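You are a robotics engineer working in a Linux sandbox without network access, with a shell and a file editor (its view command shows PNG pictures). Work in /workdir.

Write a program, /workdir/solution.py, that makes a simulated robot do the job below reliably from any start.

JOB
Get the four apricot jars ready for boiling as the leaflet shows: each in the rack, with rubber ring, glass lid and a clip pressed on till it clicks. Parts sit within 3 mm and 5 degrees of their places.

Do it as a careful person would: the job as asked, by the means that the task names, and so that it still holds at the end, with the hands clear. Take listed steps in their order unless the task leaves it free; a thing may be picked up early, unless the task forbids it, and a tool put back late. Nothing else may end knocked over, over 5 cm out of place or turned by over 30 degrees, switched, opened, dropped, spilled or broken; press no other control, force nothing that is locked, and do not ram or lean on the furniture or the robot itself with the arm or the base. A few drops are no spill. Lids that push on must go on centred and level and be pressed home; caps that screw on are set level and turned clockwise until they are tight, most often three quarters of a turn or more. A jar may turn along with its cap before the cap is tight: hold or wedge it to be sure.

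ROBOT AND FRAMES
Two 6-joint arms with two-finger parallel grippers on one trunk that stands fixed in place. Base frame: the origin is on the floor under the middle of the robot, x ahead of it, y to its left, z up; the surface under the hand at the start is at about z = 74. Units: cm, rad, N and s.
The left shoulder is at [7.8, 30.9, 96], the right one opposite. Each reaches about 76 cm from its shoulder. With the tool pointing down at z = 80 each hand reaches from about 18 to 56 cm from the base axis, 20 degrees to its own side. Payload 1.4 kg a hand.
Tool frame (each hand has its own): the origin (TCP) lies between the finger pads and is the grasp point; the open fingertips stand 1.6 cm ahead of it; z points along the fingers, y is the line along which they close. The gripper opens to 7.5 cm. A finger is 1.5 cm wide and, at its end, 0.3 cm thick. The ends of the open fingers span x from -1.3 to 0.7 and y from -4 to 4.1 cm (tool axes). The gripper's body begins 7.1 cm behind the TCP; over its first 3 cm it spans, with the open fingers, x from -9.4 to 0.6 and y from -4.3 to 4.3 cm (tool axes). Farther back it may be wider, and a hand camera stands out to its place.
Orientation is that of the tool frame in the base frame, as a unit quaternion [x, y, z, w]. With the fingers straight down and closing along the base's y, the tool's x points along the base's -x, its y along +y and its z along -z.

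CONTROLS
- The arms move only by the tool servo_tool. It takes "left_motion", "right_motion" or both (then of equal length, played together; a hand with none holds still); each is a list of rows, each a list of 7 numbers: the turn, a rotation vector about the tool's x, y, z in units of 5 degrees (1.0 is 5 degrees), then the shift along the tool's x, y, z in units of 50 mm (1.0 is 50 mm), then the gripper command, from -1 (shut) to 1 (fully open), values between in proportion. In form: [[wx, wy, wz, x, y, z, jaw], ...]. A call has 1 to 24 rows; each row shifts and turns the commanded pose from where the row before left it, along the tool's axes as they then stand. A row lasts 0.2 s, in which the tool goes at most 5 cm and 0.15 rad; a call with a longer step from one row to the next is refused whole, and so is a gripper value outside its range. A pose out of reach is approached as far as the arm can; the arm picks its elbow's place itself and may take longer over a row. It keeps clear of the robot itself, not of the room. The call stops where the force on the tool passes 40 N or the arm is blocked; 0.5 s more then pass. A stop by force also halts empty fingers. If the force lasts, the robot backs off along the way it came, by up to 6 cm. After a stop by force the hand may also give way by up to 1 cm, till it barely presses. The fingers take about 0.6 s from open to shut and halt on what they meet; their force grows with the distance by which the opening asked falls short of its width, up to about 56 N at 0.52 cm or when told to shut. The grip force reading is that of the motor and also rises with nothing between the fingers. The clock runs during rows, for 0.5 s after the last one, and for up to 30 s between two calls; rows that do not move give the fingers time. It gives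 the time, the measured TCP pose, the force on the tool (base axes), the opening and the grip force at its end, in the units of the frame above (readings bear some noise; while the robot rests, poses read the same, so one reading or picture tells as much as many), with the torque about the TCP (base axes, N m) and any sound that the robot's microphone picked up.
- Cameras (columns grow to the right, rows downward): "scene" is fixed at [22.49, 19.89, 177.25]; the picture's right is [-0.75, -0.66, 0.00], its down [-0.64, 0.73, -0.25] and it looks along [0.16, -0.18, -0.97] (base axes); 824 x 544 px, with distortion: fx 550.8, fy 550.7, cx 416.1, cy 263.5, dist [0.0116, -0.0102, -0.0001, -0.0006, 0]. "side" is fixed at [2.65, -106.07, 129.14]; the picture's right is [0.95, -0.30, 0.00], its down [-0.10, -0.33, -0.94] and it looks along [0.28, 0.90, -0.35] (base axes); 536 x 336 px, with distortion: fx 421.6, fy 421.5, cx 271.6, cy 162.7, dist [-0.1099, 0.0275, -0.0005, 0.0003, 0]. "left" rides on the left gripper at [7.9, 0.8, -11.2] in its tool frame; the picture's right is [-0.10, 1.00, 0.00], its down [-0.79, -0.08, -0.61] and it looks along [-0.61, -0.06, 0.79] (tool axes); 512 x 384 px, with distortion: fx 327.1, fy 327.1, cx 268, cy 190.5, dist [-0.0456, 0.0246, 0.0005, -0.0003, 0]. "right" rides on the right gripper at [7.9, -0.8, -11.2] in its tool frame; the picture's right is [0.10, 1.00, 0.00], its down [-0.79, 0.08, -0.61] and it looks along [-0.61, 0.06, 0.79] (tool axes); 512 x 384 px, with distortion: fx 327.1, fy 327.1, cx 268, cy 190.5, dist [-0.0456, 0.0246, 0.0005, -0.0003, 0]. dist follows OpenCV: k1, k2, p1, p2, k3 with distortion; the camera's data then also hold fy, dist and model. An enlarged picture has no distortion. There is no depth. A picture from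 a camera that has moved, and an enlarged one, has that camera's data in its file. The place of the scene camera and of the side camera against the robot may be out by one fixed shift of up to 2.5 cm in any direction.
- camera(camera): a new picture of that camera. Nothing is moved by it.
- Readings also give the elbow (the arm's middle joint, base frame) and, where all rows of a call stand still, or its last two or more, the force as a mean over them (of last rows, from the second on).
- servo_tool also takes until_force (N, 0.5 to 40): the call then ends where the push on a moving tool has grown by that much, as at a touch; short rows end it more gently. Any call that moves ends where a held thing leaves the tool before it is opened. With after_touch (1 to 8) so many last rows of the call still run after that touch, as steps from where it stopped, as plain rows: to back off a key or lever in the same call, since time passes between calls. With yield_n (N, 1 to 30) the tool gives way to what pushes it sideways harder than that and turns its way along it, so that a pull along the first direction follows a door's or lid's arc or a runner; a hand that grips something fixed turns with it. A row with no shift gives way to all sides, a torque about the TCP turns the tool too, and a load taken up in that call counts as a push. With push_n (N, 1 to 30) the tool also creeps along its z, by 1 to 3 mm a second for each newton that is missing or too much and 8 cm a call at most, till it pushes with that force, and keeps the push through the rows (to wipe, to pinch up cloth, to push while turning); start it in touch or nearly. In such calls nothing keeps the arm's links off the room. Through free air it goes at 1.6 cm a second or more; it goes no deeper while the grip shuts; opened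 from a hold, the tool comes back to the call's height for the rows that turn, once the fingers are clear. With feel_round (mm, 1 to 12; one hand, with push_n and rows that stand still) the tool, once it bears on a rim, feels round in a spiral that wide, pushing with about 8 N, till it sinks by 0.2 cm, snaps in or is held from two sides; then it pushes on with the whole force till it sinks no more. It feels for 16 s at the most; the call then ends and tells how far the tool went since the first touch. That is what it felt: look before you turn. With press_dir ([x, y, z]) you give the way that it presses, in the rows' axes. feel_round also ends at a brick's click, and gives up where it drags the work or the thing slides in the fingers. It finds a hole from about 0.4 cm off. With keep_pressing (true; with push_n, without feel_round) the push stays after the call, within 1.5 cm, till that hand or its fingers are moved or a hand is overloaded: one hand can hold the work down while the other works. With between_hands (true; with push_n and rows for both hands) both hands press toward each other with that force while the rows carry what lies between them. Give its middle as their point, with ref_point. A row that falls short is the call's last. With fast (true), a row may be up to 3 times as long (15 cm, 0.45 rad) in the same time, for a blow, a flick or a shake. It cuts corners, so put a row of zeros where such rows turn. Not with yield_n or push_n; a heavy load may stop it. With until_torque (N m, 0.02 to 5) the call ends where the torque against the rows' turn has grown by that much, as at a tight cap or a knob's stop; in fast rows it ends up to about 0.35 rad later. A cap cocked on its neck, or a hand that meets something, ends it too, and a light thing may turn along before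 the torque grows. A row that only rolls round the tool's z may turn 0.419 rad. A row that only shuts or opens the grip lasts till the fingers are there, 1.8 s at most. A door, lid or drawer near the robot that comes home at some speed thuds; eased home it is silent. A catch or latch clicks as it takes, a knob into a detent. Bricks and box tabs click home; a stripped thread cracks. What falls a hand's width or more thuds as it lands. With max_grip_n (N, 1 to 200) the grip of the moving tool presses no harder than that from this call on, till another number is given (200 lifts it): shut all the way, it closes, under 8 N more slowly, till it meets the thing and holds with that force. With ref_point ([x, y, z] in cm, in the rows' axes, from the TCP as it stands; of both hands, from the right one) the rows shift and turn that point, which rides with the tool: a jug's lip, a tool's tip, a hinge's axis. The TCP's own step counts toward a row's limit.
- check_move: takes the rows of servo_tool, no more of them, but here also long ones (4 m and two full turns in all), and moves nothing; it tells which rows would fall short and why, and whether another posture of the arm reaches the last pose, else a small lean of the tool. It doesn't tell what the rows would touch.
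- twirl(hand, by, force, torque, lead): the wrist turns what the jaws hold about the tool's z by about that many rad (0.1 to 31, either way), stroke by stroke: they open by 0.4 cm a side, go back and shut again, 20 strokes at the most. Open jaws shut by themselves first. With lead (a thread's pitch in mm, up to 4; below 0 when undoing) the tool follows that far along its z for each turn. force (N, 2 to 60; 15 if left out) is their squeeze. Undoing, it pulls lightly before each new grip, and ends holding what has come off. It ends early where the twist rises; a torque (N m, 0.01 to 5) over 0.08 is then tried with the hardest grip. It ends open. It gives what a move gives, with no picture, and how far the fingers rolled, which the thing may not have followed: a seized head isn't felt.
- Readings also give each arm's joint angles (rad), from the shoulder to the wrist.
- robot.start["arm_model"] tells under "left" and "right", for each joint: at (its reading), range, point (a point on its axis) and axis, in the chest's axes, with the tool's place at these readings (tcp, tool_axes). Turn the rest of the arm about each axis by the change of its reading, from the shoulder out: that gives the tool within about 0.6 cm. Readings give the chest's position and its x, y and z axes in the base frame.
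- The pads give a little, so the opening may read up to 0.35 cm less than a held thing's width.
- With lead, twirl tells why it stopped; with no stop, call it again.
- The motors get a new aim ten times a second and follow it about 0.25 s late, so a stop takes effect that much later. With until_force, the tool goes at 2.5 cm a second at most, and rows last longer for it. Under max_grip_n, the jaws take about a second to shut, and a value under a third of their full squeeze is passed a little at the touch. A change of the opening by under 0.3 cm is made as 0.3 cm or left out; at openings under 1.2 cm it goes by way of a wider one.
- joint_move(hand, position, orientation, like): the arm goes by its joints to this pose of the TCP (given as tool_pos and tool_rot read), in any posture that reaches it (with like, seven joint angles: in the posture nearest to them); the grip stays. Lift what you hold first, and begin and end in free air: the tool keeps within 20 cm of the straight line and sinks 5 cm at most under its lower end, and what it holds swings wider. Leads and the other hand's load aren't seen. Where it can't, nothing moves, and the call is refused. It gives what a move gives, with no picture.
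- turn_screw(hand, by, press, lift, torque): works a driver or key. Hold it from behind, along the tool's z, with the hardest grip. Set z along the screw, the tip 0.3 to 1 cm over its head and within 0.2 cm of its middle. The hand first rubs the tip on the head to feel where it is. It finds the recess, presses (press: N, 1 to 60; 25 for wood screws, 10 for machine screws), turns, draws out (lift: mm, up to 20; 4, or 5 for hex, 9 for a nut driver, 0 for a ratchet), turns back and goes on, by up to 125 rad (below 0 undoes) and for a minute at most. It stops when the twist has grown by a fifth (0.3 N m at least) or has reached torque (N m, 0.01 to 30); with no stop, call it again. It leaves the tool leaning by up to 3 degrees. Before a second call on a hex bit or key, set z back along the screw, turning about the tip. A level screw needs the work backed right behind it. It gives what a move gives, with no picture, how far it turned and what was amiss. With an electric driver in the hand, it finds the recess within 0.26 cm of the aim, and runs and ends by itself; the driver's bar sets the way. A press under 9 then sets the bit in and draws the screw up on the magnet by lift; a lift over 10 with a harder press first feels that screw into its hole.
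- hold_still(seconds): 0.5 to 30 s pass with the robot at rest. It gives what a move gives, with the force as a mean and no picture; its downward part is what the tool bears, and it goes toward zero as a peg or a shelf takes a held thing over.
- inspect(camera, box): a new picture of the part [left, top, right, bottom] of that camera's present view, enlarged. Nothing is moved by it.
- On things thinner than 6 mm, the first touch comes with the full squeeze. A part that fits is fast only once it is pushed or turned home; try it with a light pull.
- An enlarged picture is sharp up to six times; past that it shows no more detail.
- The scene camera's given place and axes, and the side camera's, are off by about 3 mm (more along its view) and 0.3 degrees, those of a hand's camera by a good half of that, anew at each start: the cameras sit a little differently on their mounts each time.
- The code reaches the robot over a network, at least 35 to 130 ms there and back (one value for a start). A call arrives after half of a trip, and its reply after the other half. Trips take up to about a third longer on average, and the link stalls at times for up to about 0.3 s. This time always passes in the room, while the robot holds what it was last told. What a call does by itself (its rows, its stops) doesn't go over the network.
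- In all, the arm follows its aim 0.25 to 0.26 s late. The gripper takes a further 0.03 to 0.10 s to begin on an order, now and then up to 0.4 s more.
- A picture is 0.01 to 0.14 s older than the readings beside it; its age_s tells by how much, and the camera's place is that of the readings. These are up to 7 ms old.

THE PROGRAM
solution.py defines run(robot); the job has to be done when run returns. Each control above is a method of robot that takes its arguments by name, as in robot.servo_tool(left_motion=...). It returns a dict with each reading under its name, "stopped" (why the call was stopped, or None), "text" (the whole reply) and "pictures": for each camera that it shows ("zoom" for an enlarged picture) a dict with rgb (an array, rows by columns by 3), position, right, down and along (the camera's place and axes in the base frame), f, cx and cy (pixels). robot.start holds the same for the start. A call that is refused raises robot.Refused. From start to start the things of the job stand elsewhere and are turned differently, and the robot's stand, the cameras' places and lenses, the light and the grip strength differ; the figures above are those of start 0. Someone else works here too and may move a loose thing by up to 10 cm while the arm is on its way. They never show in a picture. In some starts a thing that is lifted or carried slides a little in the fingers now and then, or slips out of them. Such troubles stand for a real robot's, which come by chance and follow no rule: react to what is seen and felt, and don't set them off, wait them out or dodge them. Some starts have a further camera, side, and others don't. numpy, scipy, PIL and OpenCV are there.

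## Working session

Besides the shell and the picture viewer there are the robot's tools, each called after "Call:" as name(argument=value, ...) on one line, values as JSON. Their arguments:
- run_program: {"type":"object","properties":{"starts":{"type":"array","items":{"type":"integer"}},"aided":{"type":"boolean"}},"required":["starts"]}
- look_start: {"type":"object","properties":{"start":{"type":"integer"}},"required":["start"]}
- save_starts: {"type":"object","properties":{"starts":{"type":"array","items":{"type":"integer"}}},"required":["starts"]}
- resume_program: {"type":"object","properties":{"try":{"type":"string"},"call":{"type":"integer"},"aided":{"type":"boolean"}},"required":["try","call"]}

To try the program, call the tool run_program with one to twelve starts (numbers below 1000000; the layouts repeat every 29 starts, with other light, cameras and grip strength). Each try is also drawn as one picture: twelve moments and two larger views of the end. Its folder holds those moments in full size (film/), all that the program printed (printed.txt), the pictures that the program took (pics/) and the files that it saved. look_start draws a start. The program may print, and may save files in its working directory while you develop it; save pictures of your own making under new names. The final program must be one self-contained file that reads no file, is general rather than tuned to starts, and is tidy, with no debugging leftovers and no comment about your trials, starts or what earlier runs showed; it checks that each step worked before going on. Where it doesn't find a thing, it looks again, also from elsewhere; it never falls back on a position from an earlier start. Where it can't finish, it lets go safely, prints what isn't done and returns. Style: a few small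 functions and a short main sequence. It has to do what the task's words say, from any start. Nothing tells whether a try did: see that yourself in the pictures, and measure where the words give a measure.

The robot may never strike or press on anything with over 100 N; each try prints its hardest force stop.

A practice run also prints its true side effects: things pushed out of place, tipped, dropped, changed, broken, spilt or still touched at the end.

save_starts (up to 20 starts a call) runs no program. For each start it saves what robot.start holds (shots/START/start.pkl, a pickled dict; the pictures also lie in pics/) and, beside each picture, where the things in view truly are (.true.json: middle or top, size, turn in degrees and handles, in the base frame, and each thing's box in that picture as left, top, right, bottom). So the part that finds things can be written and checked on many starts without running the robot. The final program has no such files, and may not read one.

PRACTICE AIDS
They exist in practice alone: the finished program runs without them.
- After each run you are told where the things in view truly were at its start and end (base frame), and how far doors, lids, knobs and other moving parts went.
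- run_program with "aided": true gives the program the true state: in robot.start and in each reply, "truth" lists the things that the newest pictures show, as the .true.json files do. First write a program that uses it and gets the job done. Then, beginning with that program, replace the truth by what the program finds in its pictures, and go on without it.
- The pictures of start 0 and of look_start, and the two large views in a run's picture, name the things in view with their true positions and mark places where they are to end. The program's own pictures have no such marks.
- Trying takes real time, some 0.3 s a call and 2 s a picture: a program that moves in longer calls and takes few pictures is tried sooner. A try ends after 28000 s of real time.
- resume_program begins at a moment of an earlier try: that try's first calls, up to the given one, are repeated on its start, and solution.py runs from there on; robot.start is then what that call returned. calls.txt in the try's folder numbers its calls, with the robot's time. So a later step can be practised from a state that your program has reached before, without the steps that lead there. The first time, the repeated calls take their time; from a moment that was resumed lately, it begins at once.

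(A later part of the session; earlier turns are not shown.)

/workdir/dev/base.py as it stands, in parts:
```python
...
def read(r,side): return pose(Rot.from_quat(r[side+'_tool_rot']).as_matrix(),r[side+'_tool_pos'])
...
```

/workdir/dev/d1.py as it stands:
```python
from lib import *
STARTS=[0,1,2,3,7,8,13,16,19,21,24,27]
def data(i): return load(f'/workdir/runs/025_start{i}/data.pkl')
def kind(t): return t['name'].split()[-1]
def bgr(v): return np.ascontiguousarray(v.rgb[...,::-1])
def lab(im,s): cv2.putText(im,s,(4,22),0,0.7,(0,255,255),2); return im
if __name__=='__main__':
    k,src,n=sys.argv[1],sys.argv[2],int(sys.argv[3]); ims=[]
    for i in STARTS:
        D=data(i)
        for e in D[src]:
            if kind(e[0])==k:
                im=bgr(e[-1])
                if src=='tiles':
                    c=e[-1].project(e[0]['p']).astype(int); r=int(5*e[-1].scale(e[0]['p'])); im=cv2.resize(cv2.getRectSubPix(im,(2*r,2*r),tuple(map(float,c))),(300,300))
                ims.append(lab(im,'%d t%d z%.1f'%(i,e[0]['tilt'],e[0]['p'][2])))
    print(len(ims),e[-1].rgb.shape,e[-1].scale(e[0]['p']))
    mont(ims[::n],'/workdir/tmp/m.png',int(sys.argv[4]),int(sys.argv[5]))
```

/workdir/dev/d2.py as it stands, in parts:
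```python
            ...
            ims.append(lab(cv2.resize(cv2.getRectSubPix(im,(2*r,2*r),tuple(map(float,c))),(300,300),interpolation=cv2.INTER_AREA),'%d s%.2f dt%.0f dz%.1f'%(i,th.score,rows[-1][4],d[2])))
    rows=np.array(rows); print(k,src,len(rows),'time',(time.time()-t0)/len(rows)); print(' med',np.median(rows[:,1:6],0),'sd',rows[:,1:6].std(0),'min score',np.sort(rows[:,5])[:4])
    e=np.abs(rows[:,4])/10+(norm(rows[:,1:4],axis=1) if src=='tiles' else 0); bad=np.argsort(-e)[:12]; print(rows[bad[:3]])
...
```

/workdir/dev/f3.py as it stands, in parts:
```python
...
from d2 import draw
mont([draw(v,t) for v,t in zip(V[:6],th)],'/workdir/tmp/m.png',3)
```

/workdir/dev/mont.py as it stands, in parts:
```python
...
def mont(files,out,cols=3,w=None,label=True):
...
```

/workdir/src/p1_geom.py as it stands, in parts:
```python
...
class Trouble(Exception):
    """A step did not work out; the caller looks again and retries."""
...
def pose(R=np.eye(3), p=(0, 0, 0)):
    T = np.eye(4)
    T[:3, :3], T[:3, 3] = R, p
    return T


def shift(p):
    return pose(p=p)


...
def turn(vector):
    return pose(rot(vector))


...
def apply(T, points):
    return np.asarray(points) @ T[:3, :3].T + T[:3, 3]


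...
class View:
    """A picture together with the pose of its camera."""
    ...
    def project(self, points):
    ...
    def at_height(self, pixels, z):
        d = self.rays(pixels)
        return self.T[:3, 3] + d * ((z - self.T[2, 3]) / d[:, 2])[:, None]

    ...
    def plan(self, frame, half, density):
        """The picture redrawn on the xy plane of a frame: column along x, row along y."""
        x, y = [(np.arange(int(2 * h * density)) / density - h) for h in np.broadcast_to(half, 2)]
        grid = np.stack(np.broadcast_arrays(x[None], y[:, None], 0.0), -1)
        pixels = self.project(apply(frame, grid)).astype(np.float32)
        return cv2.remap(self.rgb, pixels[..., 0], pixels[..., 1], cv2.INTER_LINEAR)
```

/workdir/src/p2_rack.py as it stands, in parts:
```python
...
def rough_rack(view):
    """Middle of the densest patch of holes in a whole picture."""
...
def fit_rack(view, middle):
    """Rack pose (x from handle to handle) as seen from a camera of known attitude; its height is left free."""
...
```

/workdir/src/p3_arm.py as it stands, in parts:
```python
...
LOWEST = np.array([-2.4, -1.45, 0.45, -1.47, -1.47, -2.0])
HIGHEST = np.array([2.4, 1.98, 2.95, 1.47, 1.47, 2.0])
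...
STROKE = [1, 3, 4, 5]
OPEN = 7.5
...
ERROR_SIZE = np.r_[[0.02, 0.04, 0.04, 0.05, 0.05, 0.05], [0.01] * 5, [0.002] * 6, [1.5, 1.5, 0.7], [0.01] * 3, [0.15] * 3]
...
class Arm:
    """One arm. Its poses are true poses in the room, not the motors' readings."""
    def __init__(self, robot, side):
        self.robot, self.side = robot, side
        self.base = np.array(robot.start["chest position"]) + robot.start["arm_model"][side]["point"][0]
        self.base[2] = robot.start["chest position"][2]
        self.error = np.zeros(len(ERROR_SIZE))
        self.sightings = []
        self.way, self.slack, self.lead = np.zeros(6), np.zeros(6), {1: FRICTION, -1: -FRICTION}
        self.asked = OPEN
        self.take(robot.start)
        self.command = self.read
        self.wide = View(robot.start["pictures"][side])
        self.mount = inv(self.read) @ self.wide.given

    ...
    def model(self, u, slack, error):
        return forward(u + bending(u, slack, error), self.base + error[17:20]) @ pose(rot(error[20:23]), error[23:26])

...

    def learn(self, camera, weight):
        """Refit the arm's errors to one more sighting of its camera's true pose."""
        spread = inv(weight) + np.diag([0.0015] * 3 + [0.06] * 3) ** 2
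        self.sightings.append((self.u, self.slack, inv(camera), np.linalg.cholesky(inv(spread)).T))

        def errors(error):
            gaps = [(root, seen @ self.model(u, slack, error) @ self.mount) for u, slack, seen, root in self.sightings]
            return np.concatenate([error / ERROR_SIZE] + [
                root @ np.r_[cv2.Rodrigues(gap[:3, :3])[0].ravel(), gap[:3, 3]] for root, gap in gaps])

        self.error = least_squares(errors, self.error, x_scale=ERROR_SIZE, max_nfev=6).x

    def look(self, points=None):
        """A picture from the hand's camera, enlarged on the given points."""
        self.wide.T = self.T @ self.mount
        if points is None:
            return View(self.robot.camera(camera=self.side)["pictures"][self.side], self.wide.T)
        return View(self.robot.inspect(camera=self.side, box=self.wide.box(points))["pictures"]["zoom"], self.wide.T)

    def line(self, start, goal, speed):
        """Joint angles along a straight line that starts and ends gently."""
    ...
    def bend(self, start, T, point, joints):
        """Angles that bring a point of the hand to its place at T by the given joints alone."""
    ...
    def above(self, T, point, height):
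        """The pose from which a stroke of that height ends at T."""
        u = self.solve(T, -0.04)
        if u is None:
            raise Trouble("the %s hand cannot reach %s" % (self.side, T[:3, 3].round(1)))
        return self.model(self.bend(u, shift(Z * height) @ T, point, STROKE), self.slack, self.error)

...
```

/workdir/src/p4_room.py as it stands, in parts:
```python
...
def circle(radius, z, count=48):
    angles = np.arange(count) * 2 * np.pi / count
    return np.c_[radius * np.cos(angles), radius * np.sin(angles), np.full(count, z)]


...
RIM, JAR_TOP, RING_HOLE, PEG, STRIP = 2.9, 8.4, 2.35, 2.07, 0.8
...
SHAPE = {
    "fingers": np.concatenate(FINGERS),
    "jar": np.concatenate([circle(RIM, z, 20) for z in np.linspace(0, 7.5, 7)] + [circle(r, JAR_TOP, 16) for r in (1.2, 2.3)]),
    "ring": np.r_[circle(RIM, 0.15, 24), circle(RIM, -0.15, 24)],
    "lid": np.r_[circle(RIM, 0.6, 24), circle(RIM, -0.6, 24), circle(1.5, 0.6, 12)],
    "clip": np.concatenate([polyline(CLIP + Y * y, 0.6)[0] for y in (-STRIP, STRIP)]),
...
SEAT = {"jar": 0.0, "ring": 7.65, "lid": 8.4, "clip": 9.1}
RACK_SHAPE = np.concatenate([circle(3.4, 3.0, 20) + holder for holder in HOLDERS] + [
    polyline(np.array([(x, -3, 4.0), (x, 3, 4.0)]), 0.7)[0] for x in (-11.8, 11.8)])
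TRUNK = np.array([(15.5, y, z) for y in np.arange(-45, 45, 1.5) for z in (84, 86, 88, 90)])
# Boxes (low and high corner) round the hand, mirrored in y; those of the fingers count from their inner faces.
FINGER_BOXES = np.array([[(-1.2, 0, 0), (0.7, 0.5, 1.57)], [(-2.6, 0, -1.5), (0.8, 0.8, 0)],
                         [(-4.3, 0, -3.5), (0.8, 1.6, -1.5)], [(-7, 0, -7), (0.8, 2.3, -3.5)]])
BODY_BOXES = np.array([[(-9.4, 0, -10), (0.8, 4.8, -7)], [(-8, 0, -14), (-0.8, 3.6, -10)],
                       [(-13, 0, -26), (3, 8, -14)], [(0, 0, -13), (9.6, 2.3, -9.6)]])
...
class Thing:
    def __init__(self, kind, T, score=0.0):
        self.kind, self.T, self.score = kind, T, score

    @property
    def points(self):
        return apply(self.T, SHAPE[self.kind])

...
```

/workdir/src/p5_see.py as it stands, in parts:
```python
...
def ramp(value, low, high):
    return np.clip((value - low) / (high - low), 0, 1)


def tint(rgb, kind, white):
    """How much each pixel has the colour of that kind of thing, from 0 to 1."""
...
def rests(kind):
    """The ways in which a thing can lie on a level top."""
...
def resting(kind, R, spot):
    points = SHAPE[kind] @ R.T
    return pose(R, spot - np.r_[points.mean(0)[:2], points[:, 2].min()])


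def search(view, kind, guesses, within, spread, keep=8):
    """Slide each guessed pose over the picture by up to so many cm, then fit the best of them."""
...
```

```bash
cd /workdir && python - <<'E'
p='src/p4_room.py'; s=open(p).read()
s=s.replace('''    "ring": np.r_[circle(RIM, 0.15, 24), circle(RIM, -0.15, 24)],''','''    "ring": np.r_[circle(RIM, 0.15, 24), circle(RIM, -0.15, 24), circle(1.3, 0, 8)],''')
s=s.replace('''TRUNK = np.array([(15.5, y, z) for y in np.arange(-45, 45, 1.5) for z in (84, 86, 88, 90)])
''','''TRUNK = np.array([(x, y, z) for y in np.arange(-43, 44, 2.0)
                  for x, z in [(16.8, z) for z in (78, 81, 84)] + [(x, 86.8) for x in (16.8, 14, 11, 8)]])
''')
s=s.replace('''        self.kind, self.T, self.score = kind, T, score
''','''        self.kind, self.T, self.score, self.holder = kind, T, score, None
''')
s=s.replace('''CUBE = ''','''HAND_SHAPE = np.concatenate([np.mgrid[tuple(slice(a, b, 1j * (int((b - a) / 2.5) + 2)) for a, b in box.T)].reshape(3, -1).T * [1, side, 1]
                             for box in np.r_[FINGER_BOXES, BODY_BOXES] for side in (1, -1)])
CUBE = ''')
open(p,'w').write(s)

p='src/p3_arm.py'; s=open(p).read()
s=s.replace('''        self.asked = OPEN
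''','''        self.asked, self.load, self.white = OPEN, None, np.zeros(3)
''')
s=s.replace('''            return View(self.robot.camera(camera=self.side)["pictures"][self.side], self.wide.T)
        return View(self.robot.inspect(camera=self.side, box=self.wide.box(points))["pictures"]["zoom"], self.wide.T)''','''            return View(self.robot.camera(camera=self.side)["pictures"][self.side], self.wide.T, self.white)
        return View(self.robot.inspect(camera=self.side, box=self.wide.box(points))["pictures"]["zoom"], self.wide.T, self.white)''')
s=s.replace('''        return self.model(self.bend(u, shift(Z * height) @ T, point, STROKE), self.slack, self.error)''','''        u = self.bend(u, shift(Z * height) @ T, point, STROKE)
        return self.model(np.clip(u, LOWEST, HIGHEST), self.slack, self.error)''')
old=s[s.index('    def learn('):s.index('    def look(')]
new='''    def misfit(self, sighting, error):
        u, slack, seen, root = sighting
        gap = seen @ self.model(u, slack, error) @ self.mount
        return root @ np.r_[cv2.Rodrigues(gap[:3, :3])[0].ravel(), gap[:3, 3]]

    def learn(self, camera, weight):
        """Refit the arm's errors to one more sighting of its camera's true pose."""
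        spread = inv(weight) + np.diag([0.0015] * 3 + [0.06] * 3) ** 2
        self.sightings.append((self.u, self.slack, inv(camera), np.linalg.cholesky(inv(spread)).T))
        self.error = self.refit(self.sightings).x

    def refit(self, sightings):
        return least_squares(lambda error: np.concatenate([error / ERROR_SIZE] + [self.misfit(s, error) for s in sightings]),
                             self.error, x_scale=ERROR_SIZE, max_nfev=6)

'''
s=s.replace(old,new)
open(p,'w').write(s)
E
cat > src/p6_survey.py <<'E'


# ---------------------------------------------------------------- the survey of the table

KINDS = ("jar", "ring", "lid", "clip")
SURE = 0.3
WORKTOP = np.array([(16, -50, MAT), (80, -50, MAT), (80, 64, MAT), (16, 64, MAT)])
FOOTPRINT = {"jar": (0, 2.4), "ring": (2.3, 2.9), "lid": (0, 2.8), "clip": (0, 3.0)}
MID_HEIGHT = {"jar": 4.2, "ring": 1.15, "lid": 0.6, "clip": 0.8}


def white_of(view, rack):
    """The colour cast of a camera, read off the steel rack."""
    plate = view.plan(rack, 8, 4).reshape(-1, 3).astype(float)
    logs = np.log(plate[(plate.max(1) > 40) & (plate.max(1) < 245)] + 8)
    return np.median(logs - logs.mean(1, keepdims=True), 0) if len(logs) else np.zeros(3)


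def find_mats(view):
    """Frames and half sizes of the blue mats."""
    frame, half, density = shift((48, 7, MAT)), np.array([34.0, 58.0]), 5
    blue = np.uint8(tint(view.plan(frame, half, density), "mat", view.white) > 0.5)
    blue = cv2.morphologyEx(cv2.morphologyEx(blue, cv2.MORPH_OPEN, np.ones((3, 3))), cv2.MORPH_CLOSE, np.ones((15, 15)))
    boxes = [cv2.minAreaRect(patch) for patch in cv2.findContours(blue, cv2.RETR_EXTERNAL, cv2.CHAIN_APPROX_SIMPLE)[0]
             if cv2.contourArea(patch) > 150 * density ** 2]
    return [(frame @ pose(rot(Z * angle * DEG), np.r_[np.array(middle) / density - half, 0]), np.array(size) / density / 2)
            for middle, size, angle in boxes]


def find_leaflet(view, rack):
    """Points on the leaflet, which leans back from the nearest long straight edge beyond the rack."""
    half, density, lines = np.array([11.0, 42.0]), 4, []
    for yaw in np.arange(-16, 17) * DEG:
        frame = pose(rot(Z * yaw), (rack[0, 3] + 22, rack[1, 3], TABLE))
        grey = np.log(np.float32(view.plan(frame, half, density)).mean(2) + 8)
        step = cv2.dilate(np.abs(cv2.blur(cv2.Sobel(grey, cv2.CV_32F, 1, 0), (1, 5))), np.ones((1, 2)))
        cover = cv2.blur(ramp(step, 0.1, 0.25), (1, 40 * density), borderType=cv2.BORDER_CONSTANT)
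        _, score, _, place = cv2.minMaxLoc(cover - np.float32(0.015 * np.arange(cover.shape[1]) / density))
        lines.append((score, frame @ shift(np.r_[np.array(place) / density - half, 0])))
    foot = max(lines, key=lambda line: line[0])[1]
    return apply(foot, [(0.45 * z, y, z) for z in np.arange(0, 30, 1.8) for y in np.arange(-22, 23, 1.8)])


def hints(view, kind):
    """How much each pixel of a whole picture speaks for that kind: its colour, or for a clip its corners."""
    if kind != "clip":
        return tint(view.rgb, kind, view.white)
    grey = cv2.GaussianBlur(np.log(np.float32(view.rgb).mean(2) + 20), (0, 0), 0.7)
    return np.minimum(np.sqrt(np.maximum(cv2.cornerMinEigenVal(grey, 7), 0)), 0.06)


def likeliest(view, kind, hint, taken, doubted):
    """The place that looks most like that kind of thing, apart from those that are taken or doubted."""
    scale = view.scale(WORKTOP.mean(0))
    free = cv2.fillConvexPoly(np.zeros(hint.shape, np.uint8), np.int32(view.project(WORKTOP)), 1)
    for pixel in np.int32(view.project(taken)):
        cv2.circle(free, tuple(pixel.tolist()), int(1.3 * scale), 0, -1)
    reach = np.hypot(*np.mgrid[-20:21, -20:21]) / scale
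    evidence = cv2.filter2D(np.float32(hint * free), -1, np.float32((reach >= FOOTPRINT[kind][0]) & (reach <= FOOTPRINT[kind][1])))
    for pixel in np.int32(view.project(np.reshape(doubted, (-1, 3)))):
        cv2.circle(evidence, tuple(pixel.tolist()), int(2.5 * scale), 0, -1)
    return view.at_height(cv2.minMaxLoc(evidence)[3], MAT + MID_HEIGHT[kind])[0]


def tidy_pose(kind, T):
    """Of the two poses in which a clip looks the same, the one with its y upward."""
    return T @ turn(Z * np.pi) if kind == "clip" and T[2, 1] < -0.5 else T


class Room:
    """What is known of the table and the things on it."""

    def __init__(self, robot):
        self.robot, self.left, self.right = robot, Arm(robot, "left"), Arm(robot, "right")
        self.rack, self.things, self.mats, self.leaflet = None, [], [], np.zeros((0, 3))
        self.lift, self.white, self.wide, self.doubt = 0.0, np.zeros(3), None, 0.0

    def look(self, points=None):
        """A picture from the scene camera, enlarged on the given points."""
        if points is None:
            view = self.wide = View(self.robot.camera(camera="scene")["pictures"]["scene"])
        else:
            view = View(self.robot.inspect(camera="scene", box=self.wide.box(points))["pictures"]["zoom"])
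        view.T, view.white = shift(Z * self.lift) @ view.given, self.white
        return view

    def floor(self, points):
        """Height of whatever lies flat under the points."""
        heights = np.full(np.shape(points)[:-1], TABLE)
        for frame, half in self.mats:
            heights[(np.abs((points - frame[:3, 3]) @ frame[:3, :2]) < half).all(-1)] = MAT
        heights[norm((points - self.rack[:3, 3])[..., :2], axis=-1) < 11.3] = PLATE
        return heights

    def obstacles(self, *but):
        return np.concatenate([TRUNK + self.left.error[17:20], self.leaflet, apply(self.rack, RACK_SHAPE)]
                              + [thing.points for thing in self.things if thing not in but])

    def stack(self, holder):
        return [thing for thing in self.things if thing.holder == holder]

    def beneath(self, point):
        """The seated things right under a point."""
        return [thing for thing in self.things if thing.holder is not None and norm((thing.middle - point)[:2]) < 4.5]

    def loose(self, kind):
        return [thing for thing in self.things if thing.kind == kind and thing.holder is None]

    def seat(self, kind, holder):
        """Where that kind of thing belongs in a holder: on the axis of the jar, if that is there."""
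        T, stack = self.rack @ shift(HOLDERS[holder] + Z * SEAT[kind]), self.stack(holder)
        return pose(T[:3, :3], np.r_[stack[0].T[:2, 3], T[2, 3]]) if stack else T

    def find_rack(self):
        wide = self.look()
        for middle in (rough_rack(wide), None if self.rack is None else self.rack[:3, 3]):
            rack = None if middle is None else fit_rack(self.look(middle + CUBE * [13, 13, 1]), middle)
            if rack is not None:
                break
        else:
            raise Trouble("the rack is not in sight")
        if self.rack is None:
            self.lift, self.white = PLATE - rack[2, 3], white_of(wide, rack)
            wide.T, wide.white, rack[2, 3] = shift(Z * self.lift) @ wide.T, self.white, PLATE
        else:
            rack = pose(rack[:3, :3], wide.at_height(wide.project(rack[:3, 3]), PLATE)[0])
            rack = rack if rack[:3, 0] @ self.rack[:3, 0] > 0 else rack @ turn(Z * np.pi)
            for thing in self.things:
                thing.T = rack @ inv(self.rack) @ thing.T
        self.rack = rack

    def identify(self, kind, spot):
        """The thing of that kind that rests about there, if the scene camera shows one."""
        guesses = [resting(kind, R, spot) for R in rests(kind)]
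        view = self.look(apply(guesses[0], SHAPE[kind].mean(0)) + CUBE * [7, 7, 1])
        thing = search(view, kind, guesses, 2.5, [0.1, 0.1, 0.1, 0.4, 0.4, 0.15])
        known = any(other.kind == kind and norm(other.middle - thing.middle) < 1.5 for other in self.things)
        thing.T = tidy_pose(kind, thing.T)
        return thing if thing.score > SURE and not known else None

    def find(self, kind):
        hint, doubted = hints(self.wide, kind), []
        while sum(thing.kind == kind for thing in self.things) < len(HOLDERS) and len(doubted) < 8:
            taken = np.r_[self.obstacles(), apply(self.rack, np.c_[HOLES * 1.1, 0 * HOLES[:, 0]])[:None if kind == "clip" else 0]]
            place = likeliest(self.wide, kind, hint, taken, doubted)
            thing = self.identify(kind, np.r_[place[:2], self.floor(place) + (kind == "ring")])
            self.things += [thing] if thing else []
            doubted += [] if thing else [place]

    def survey(self, kinds):
        """Find the rack, the mats, the leaflet and the loose things anew. The arms have to be parked."""
        self.things = [thing for thing in self.things if thing.holder is not None]
        self.find_rack()
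        self.mats, self.leaflet = find_mats(self.wide), find_leaflet(self.wide, self.rack)
        for kind in kinds:
            self.find(kind)
E
cat > dev/s1.py <<'E'
from d2 import *
ims=[]
class Fake(Room):
    def __init__(s,D):
        s.D=D; s.rack=D['rack']; s.things=[]; s.left=type('A',(),{'error':np.zeros(26)}); s.wide=View(D['wide'].picture,D['wide'].T); s.white=s.wide.white=white_of(s.wide,s.rack); s.bad=[]
    def look(s,points):
        c=points.mean(0); t,v=min(s.D['tiles'],key=lambda e:norm((e[0]['p']-c)[:2]))
        if norm((t['p']-c)[:2])>3.5: s.bad.append(c); v=s.D['whole']
        return View(v.picture,v.T,s.white)
for i in STARTS:
    D=data(i); r=Fake(D); t0=time.time()
    r.mats,r.leaflet=find_mats(r.wide),find_leaflet(r.wide,r.rack); t1=time.time()
    for k in ('ring','jar','lid','clip'): r.find(k)
    print(i,[len(r.loose(k)) for k in KINDS],'min score',[round(min(t.score for t in r.loose(k)),2) for k in KINDS],'bad',len(r.bad),[np.sort(h) for f,h in r.mats],'%.1f %.1f'%(t1-t0,time.time()-t1))
    v=r.wide; im=bgr(v)
    for q in v.project(r.leaflet): cv2.circle(im,tuple(int(c) for c in q),1,(0,0,255),-1)
    for f,h in r.mats: cv2.polylines(im,[np.int32(v.project(apply(f,np.c_[np.array([(1,1),(1,-1),(-1,-1),(-1,1)])*h,np.zeros(4)])))],True,(0,255,255),1)
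    for t in r.things:
        for q in v.project(t.points): cv2.circle(im,tuple(int(c) for c in q),1,(0,255,0),-1)
    for c in r.bad: cv2.circle(im,tuple(int(c) for c in v.project(c)),12,(255,0,255),2)
    ims.append(lab(im,str(i)))
mont(ims,'/workdir/tmp/m.png',3,660)
E
OMP_NUM_THREADS=1 python dev/s1.py
```

```text
0 [4, 4, 4, 4] min score [np.float64(0.45), np.float64(0.66), np.float64(0.37), np.float64(0.35)] bad 6 [array([ 8.8, 15.3]), array([ 9.4, 15.4])] 0.1 6.3
1 [4, 4, 4, 4] min score [np.float64(0.31), np.float64(0.67), np.float64(0.4), np.float64(0.31)] bad 11 [array([ 8.8, 15.3]), array([ 9.4, 15.4])] 0.1 7.6
2 [4, 4, 4, 4] min score [np.float64(0.53), np.float64(0.64), np.float64(0.44), np.float64(0.35)] bad 1 [array([ 8.8, 15.3]), array([ 9.45, 15.38])] 0.1 5.3
3 [4, 4, 4, 4] min score [np.float64(0.5), np.float64(0.64), np.float64(0.34), np.float64(0.37)] bad 8 [array([ 8.8, 15.2]), array([ 9.5, 15.3])] 0.1 7.1Traceback (most recent call last):
  File "/workdir/dev/s1.py", line 14, in <module>
    print(i,[len(r.loose(k)) for k in KINDS],'min score',[round(min(t.score for t in r.loose(k)),2) for k in KINDS],'bad',len(r.bad),[np.sort(h) for f,h in r.mats],'%.1f %.1f'%(t1-t0,time.time()-t1))
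                                                                ~~~^^^^^^^^^^^^^^^^^^^^^^^^^^^^^
ValueError: min() iterable argument is empty
```

View /workdir/tmp/m.png

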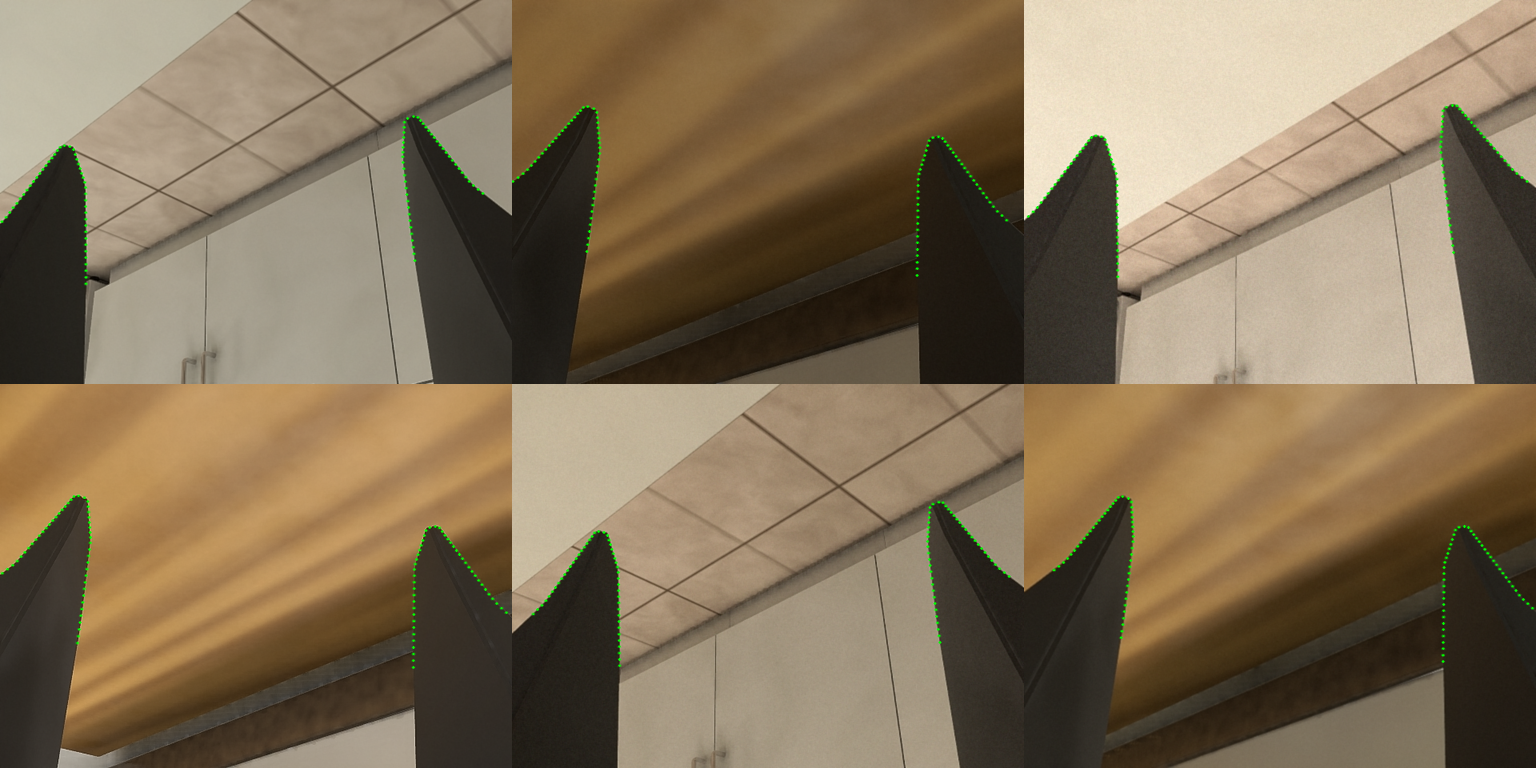

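```bash
cd /workdir && sed -i 's/\[round(min(t.score for t in r.loose(k)),2) for k in KINDS\]/np.array([min([t.score for t in r.loose(k)]+[9]) for k in KINDS])/; s/,\[np.sort(h) for f,h in r.mats\]//' dev/s1.py && OMP_NUM_THREADS=1 python dev/s1.py
```

```text
0 [4, 4, 4, 4] min score [0.45 0.66 0.37 0.35] bad 6 0.1 6.4
1 [4, 4, 4, 4] min score [0.31 0.67 0.4  0.31] bad 11 0.1 7.7
2 [4, 4, 4, 4] min score [0.53 0.64 0.44 0.35] bad 1 0.1 5.8
3 [4, 4, 4, 4] min score [0.5  0.64 0.34 0.37] bad 8 0.1 7.2
7 [0, 4, 4, 2] min score [9.   0.61 0.4  0.32] bad 17 0.1 8.5
8 [4, 4, 4, 4] min score [0.31 0.63 0.36 0.3 ] bad 8 0.1 6.9
13 [4, 4, 4, 4] min score [0.5  0.65 0.45 0.32] bad 3 0.1 6.5
16 [4, 4, 4, 1] min score [0.49 0.66 0.39 0.37] bad 15 0.1 8.5
19 [1, 4, 4, 4] min score [0.32 0.6  0.48 0.3 ] bad 14 0.1 7.2
21 [2, 4, 4, 1] min score [0.51 0.65 0.38 0.31] bad 18 0.1 8.2
24 [4, 2, 2, 4] min score [0.35 0.68 0.47 0.37] bad 19 0.1 8.6
27 [4, 4, 4, 4] min score [0.44 0.63 0.6  0.32] bad 1 0.1 5.0
```

View /workdir/tmp/m.png

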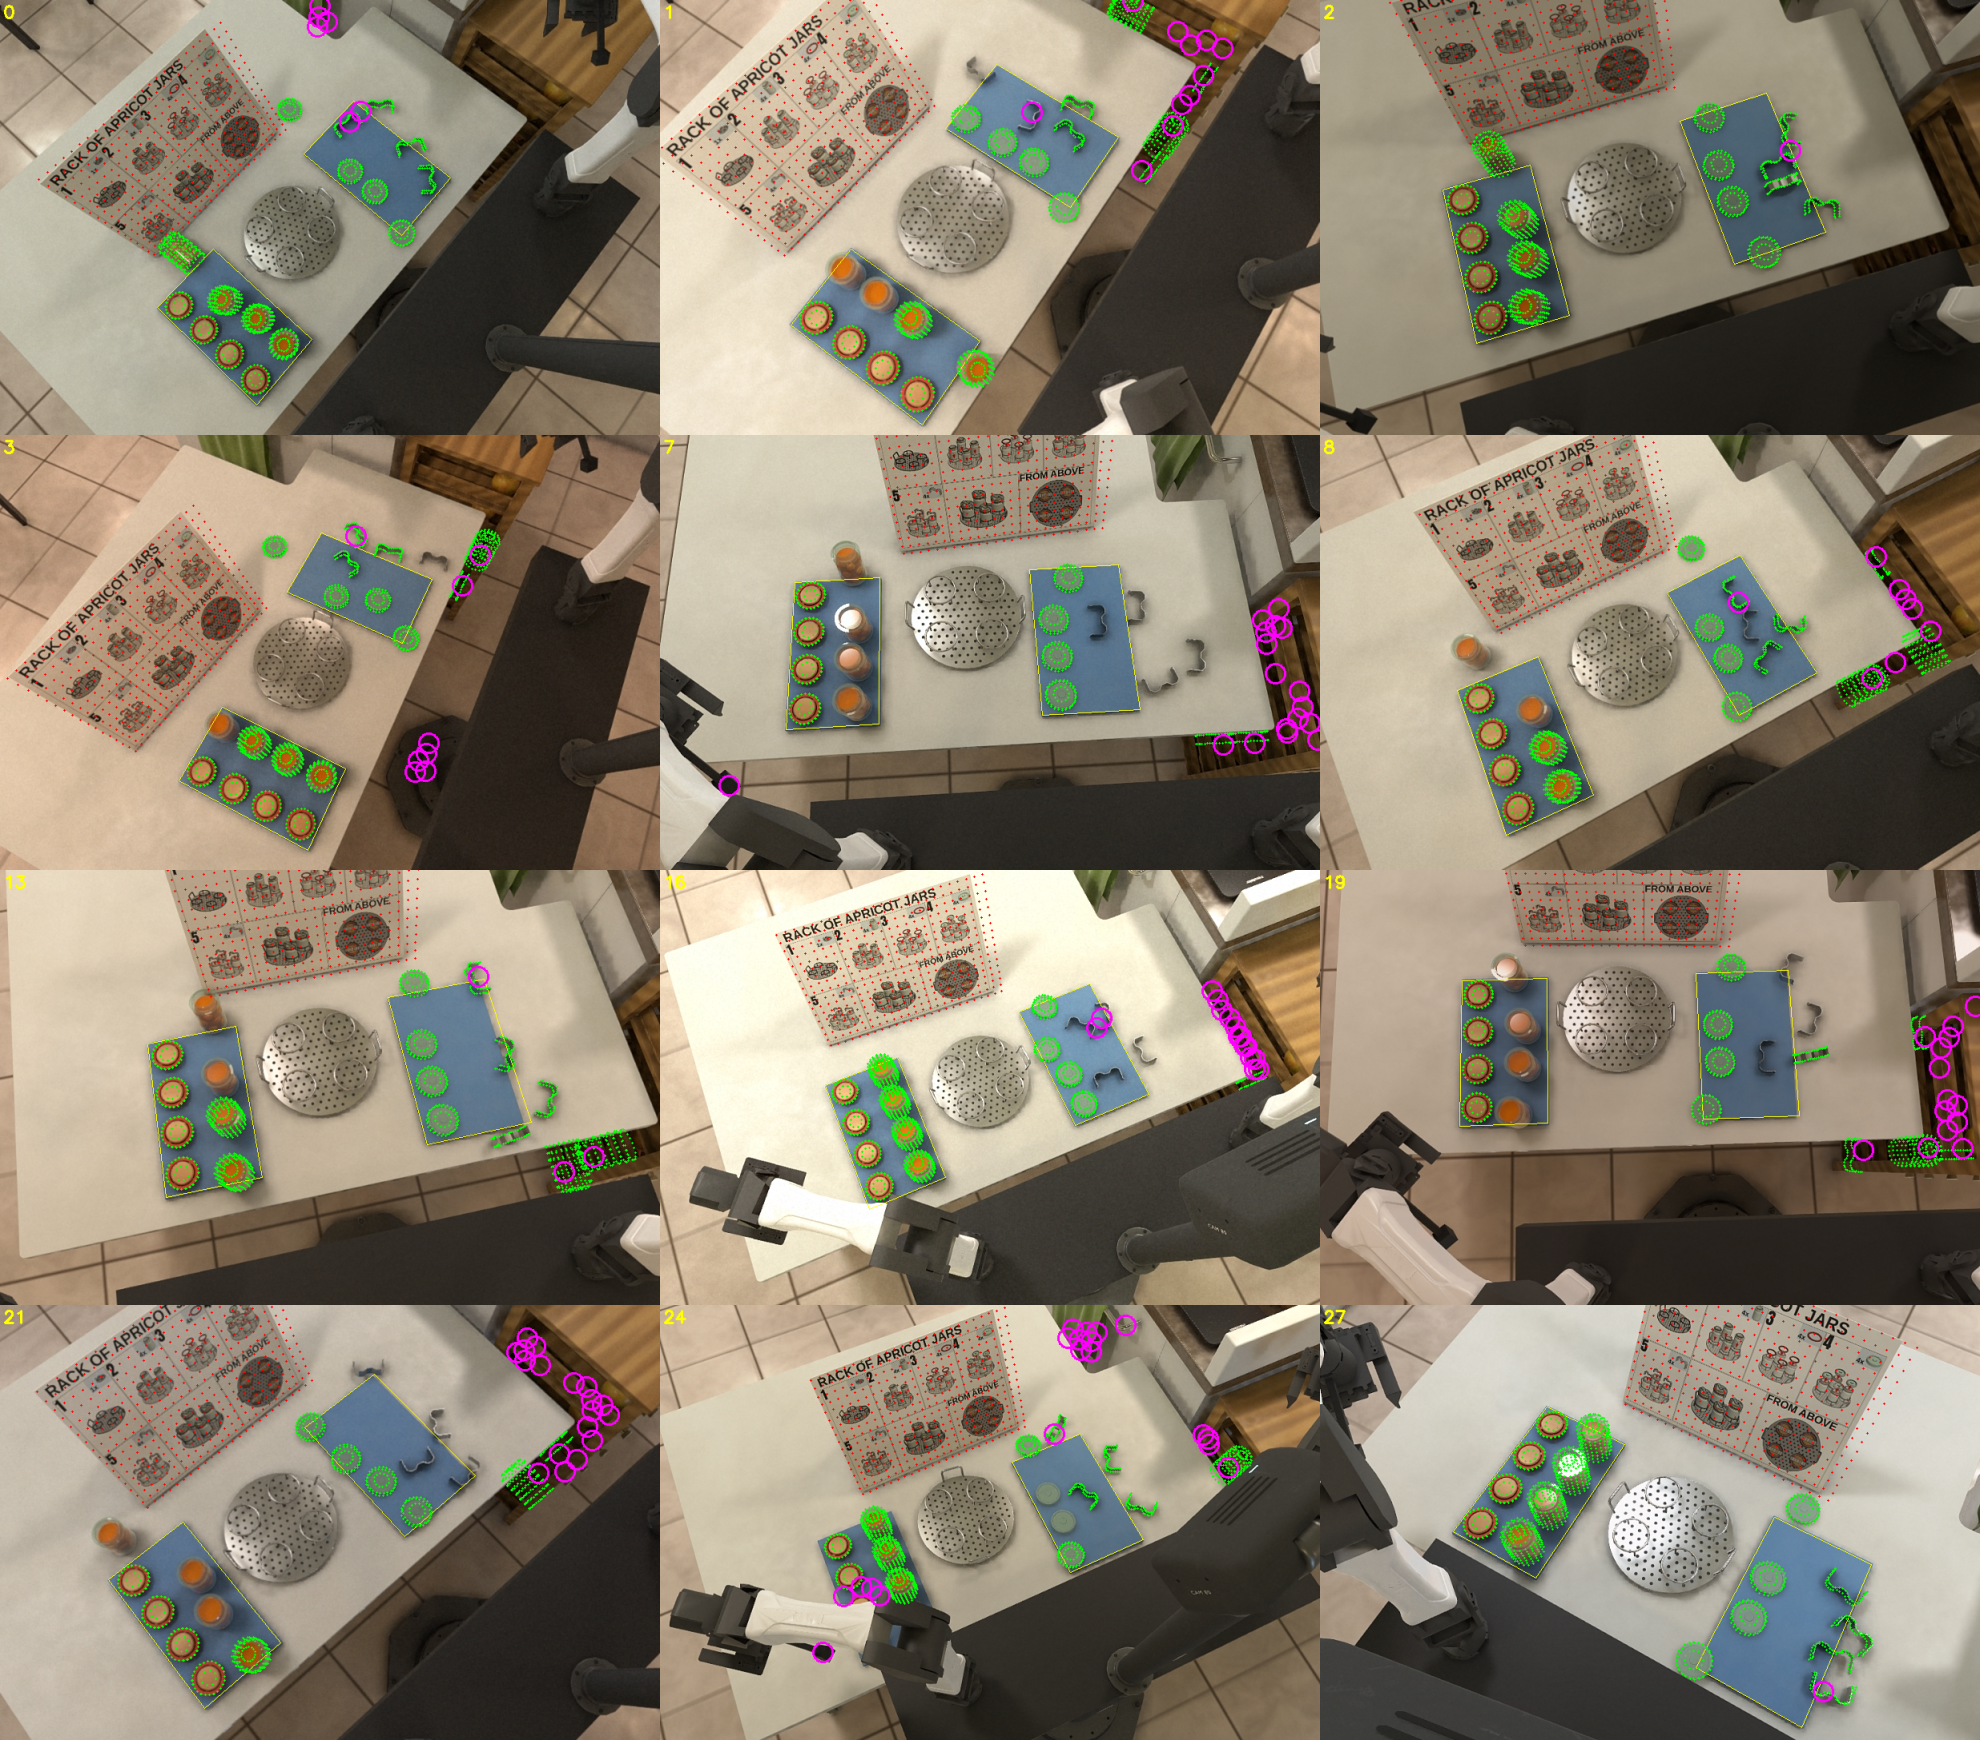

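```bash
cd /workdir && python - <<'E'
p='src/p6_survey.py'; s=open(p).read()
old=s[s.index('def hints('):s.index('def tidy_pose')]
new='''def disc(radius):
    return cv2.getStructuringElement(cv2.MORPH_ELLIPSE, (2 * int(radius) + 1,) * 2)


def table_top(view, rack):
    """Which pixels of a whole picture show the table or something on it."""
    scale, logs = view.scale(rack[:3, 3]), np.log(cv2.GaussianBlur(np.float32(view.rgb), (0, 0), 1) + 8)
    around = np.float32(view.project(apply(rack, circle(13, TABLE - PLATE))))[None]
    change = logs - np.median(cv2.remap(logs, around, None, cv2.INTER_NEAREST, borderMode=cv2.BORDER_REPLICATE)[0], 0)
    top = np.uint8((change.mean(2) > -0.5) & (np.ptp(change, axis=2) < 0.22) | (tint(view.rgb, "mat", view.white) > 0.5))
    top = cv2.fillConvexPoly(cv2.morphologyEx(top, cv2.MORPH_OPEN, disc(0.8 * scale)), np.int32(around[0]), 1)
    inside = cv2.fillConvexPoly(np.zeros_like(top), np.int32(view.project(WORKTOP)), 1)
    return inside * cv2.erode(cv2.morphologyEx(top, cv2.MORPH_CLOSE, disc(5 * scale)), disc(0.6 * scale))


def hints(view, kind):
    """How much each pixel of a whole picture speaks for that kind: its colour, or for a clip its corners."""
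    if kind != "clip":
        return tint(view.rgb, kind, view.white)
    grey = cv2.GaussianBlur(np.log(np.float32(view.rgb).mean(2) + 20), (0, 0), 0.7)
    return np.minimum(np.sqrt(np.maximum(cv2.cornerMinEigenVal(grey, 7), 0)), 0.06)


def blank(image, view, points, radius):
    for pixel in np.int32(view.project(np.reshape(points, (-1, 3)))).tolist():
        cv2.circle(image, pixel, int(radius * view.scale(WORKTOP.mean(0))), 0, -1)
    return image


def likeliest(view, kind, hint, doubted):
    """The place that looks most like that kind of thing, apart from the doubted ones."""
    reach = np.hypot(*np.mgrid[-20:21, -20:21]) / view.scale(WORKTOP.mean(0))
    evidence = cv2.filter2D(hint, -1, np.float32((reach >= FOOTPRINT[kind][0]) & (reach <= FOOTPRINT[kind][1])))
    return view.at_height(cv2.minMaxLoc(blank(evidence, view, doubted, 2.5))[3], MAT + MID_HEIGHT[kind])[0]


'''
s=s.replace(old,new)
old=s[s.index('    def find(self'):s.index('    def survey(')]
new='''    def find(self, kind):
        hint, doubted = np.float32(hints(self.wide, kind) * table_top(self.wide, self.rack)), []
        if kind == "clip":
            blank(hint, self.wide, apply(self.rack, np.c_[HOLES * 1.1, np.zeros(len(HOLES))]), 1.5)
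        while sum(thing.kind == kind for thing in self.things) < len(HOLDERS) and len(doubted) < 8:
            place = likeliest(self.wide, kind, blank(hint, self.wide, self.obstacles(), 1.3), doubted)
            thing = self.identify(kind, np.r_[place[:2], self.floor(place) + (kind == "ring")])
            self.things += [thing] if thing else []
            doubted += [] if thing else [place]

'''
s=s.replace(old,new)
open(p,'w').write(s)
p='dev/s1.py'; s=open(p).read()
s=s.replace("im=bgr(v)\n","im=bgr(v); im[table_top(v,r.rack)==0]//=2\n")
open(p,'w').write(s)
E
OMP_NUM_THREADS=1 python dev/s1.py
```

```text
0 [4, 4, 4, 4] min score [0.45 0.66 0.37 0.35] bad 2 0.1 5.9
1 [4, 4, 4, 3] min score [0.46 0.67 0.4  0.47] bad 8 0.1 7.7
2 [4, 4, 4, 4] min score [0.53 0.65 0.44 0.35] bad 1 0.1 5.4
3 [4, 4, 4, 4] min score [0.54 0.63 0.34 0.37] bad 1 0.1 5.3
7 [4, 4, 4, 3] min score [0.47 0.61 0.39 0.41] bad 8 0.1 8.2
8 [4, 4, 4, 4] min score [0.52 0.63 0.36 0.33] bad 1 0.1 5.8
13 [4, 4, 4, 4] min score [0.48 0.65 0.45 0.32] bad 1 0.1 5.4
16 [4, 4, 4, 4] min score [0.49 0.66 0.39 0.32] bad 4 0.1 6.3
19 [4, 4, 4, 4] min score [0.52 0.6  0.48 0.33] bad 6 0.1 7.3
21 [4, 4, 4, 4] min score [0.49 0.65 0.38 0.32] bad 1 0.1 6.1
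24 [4, 2, 4, 4] min score [0.38 0.68 0.45 0.37] bad 6 0.1 9.2
27 [4, 4, 4, 4] min score [0.44 0.63 0.6  0.32] bad 1 0.1 5.8
```

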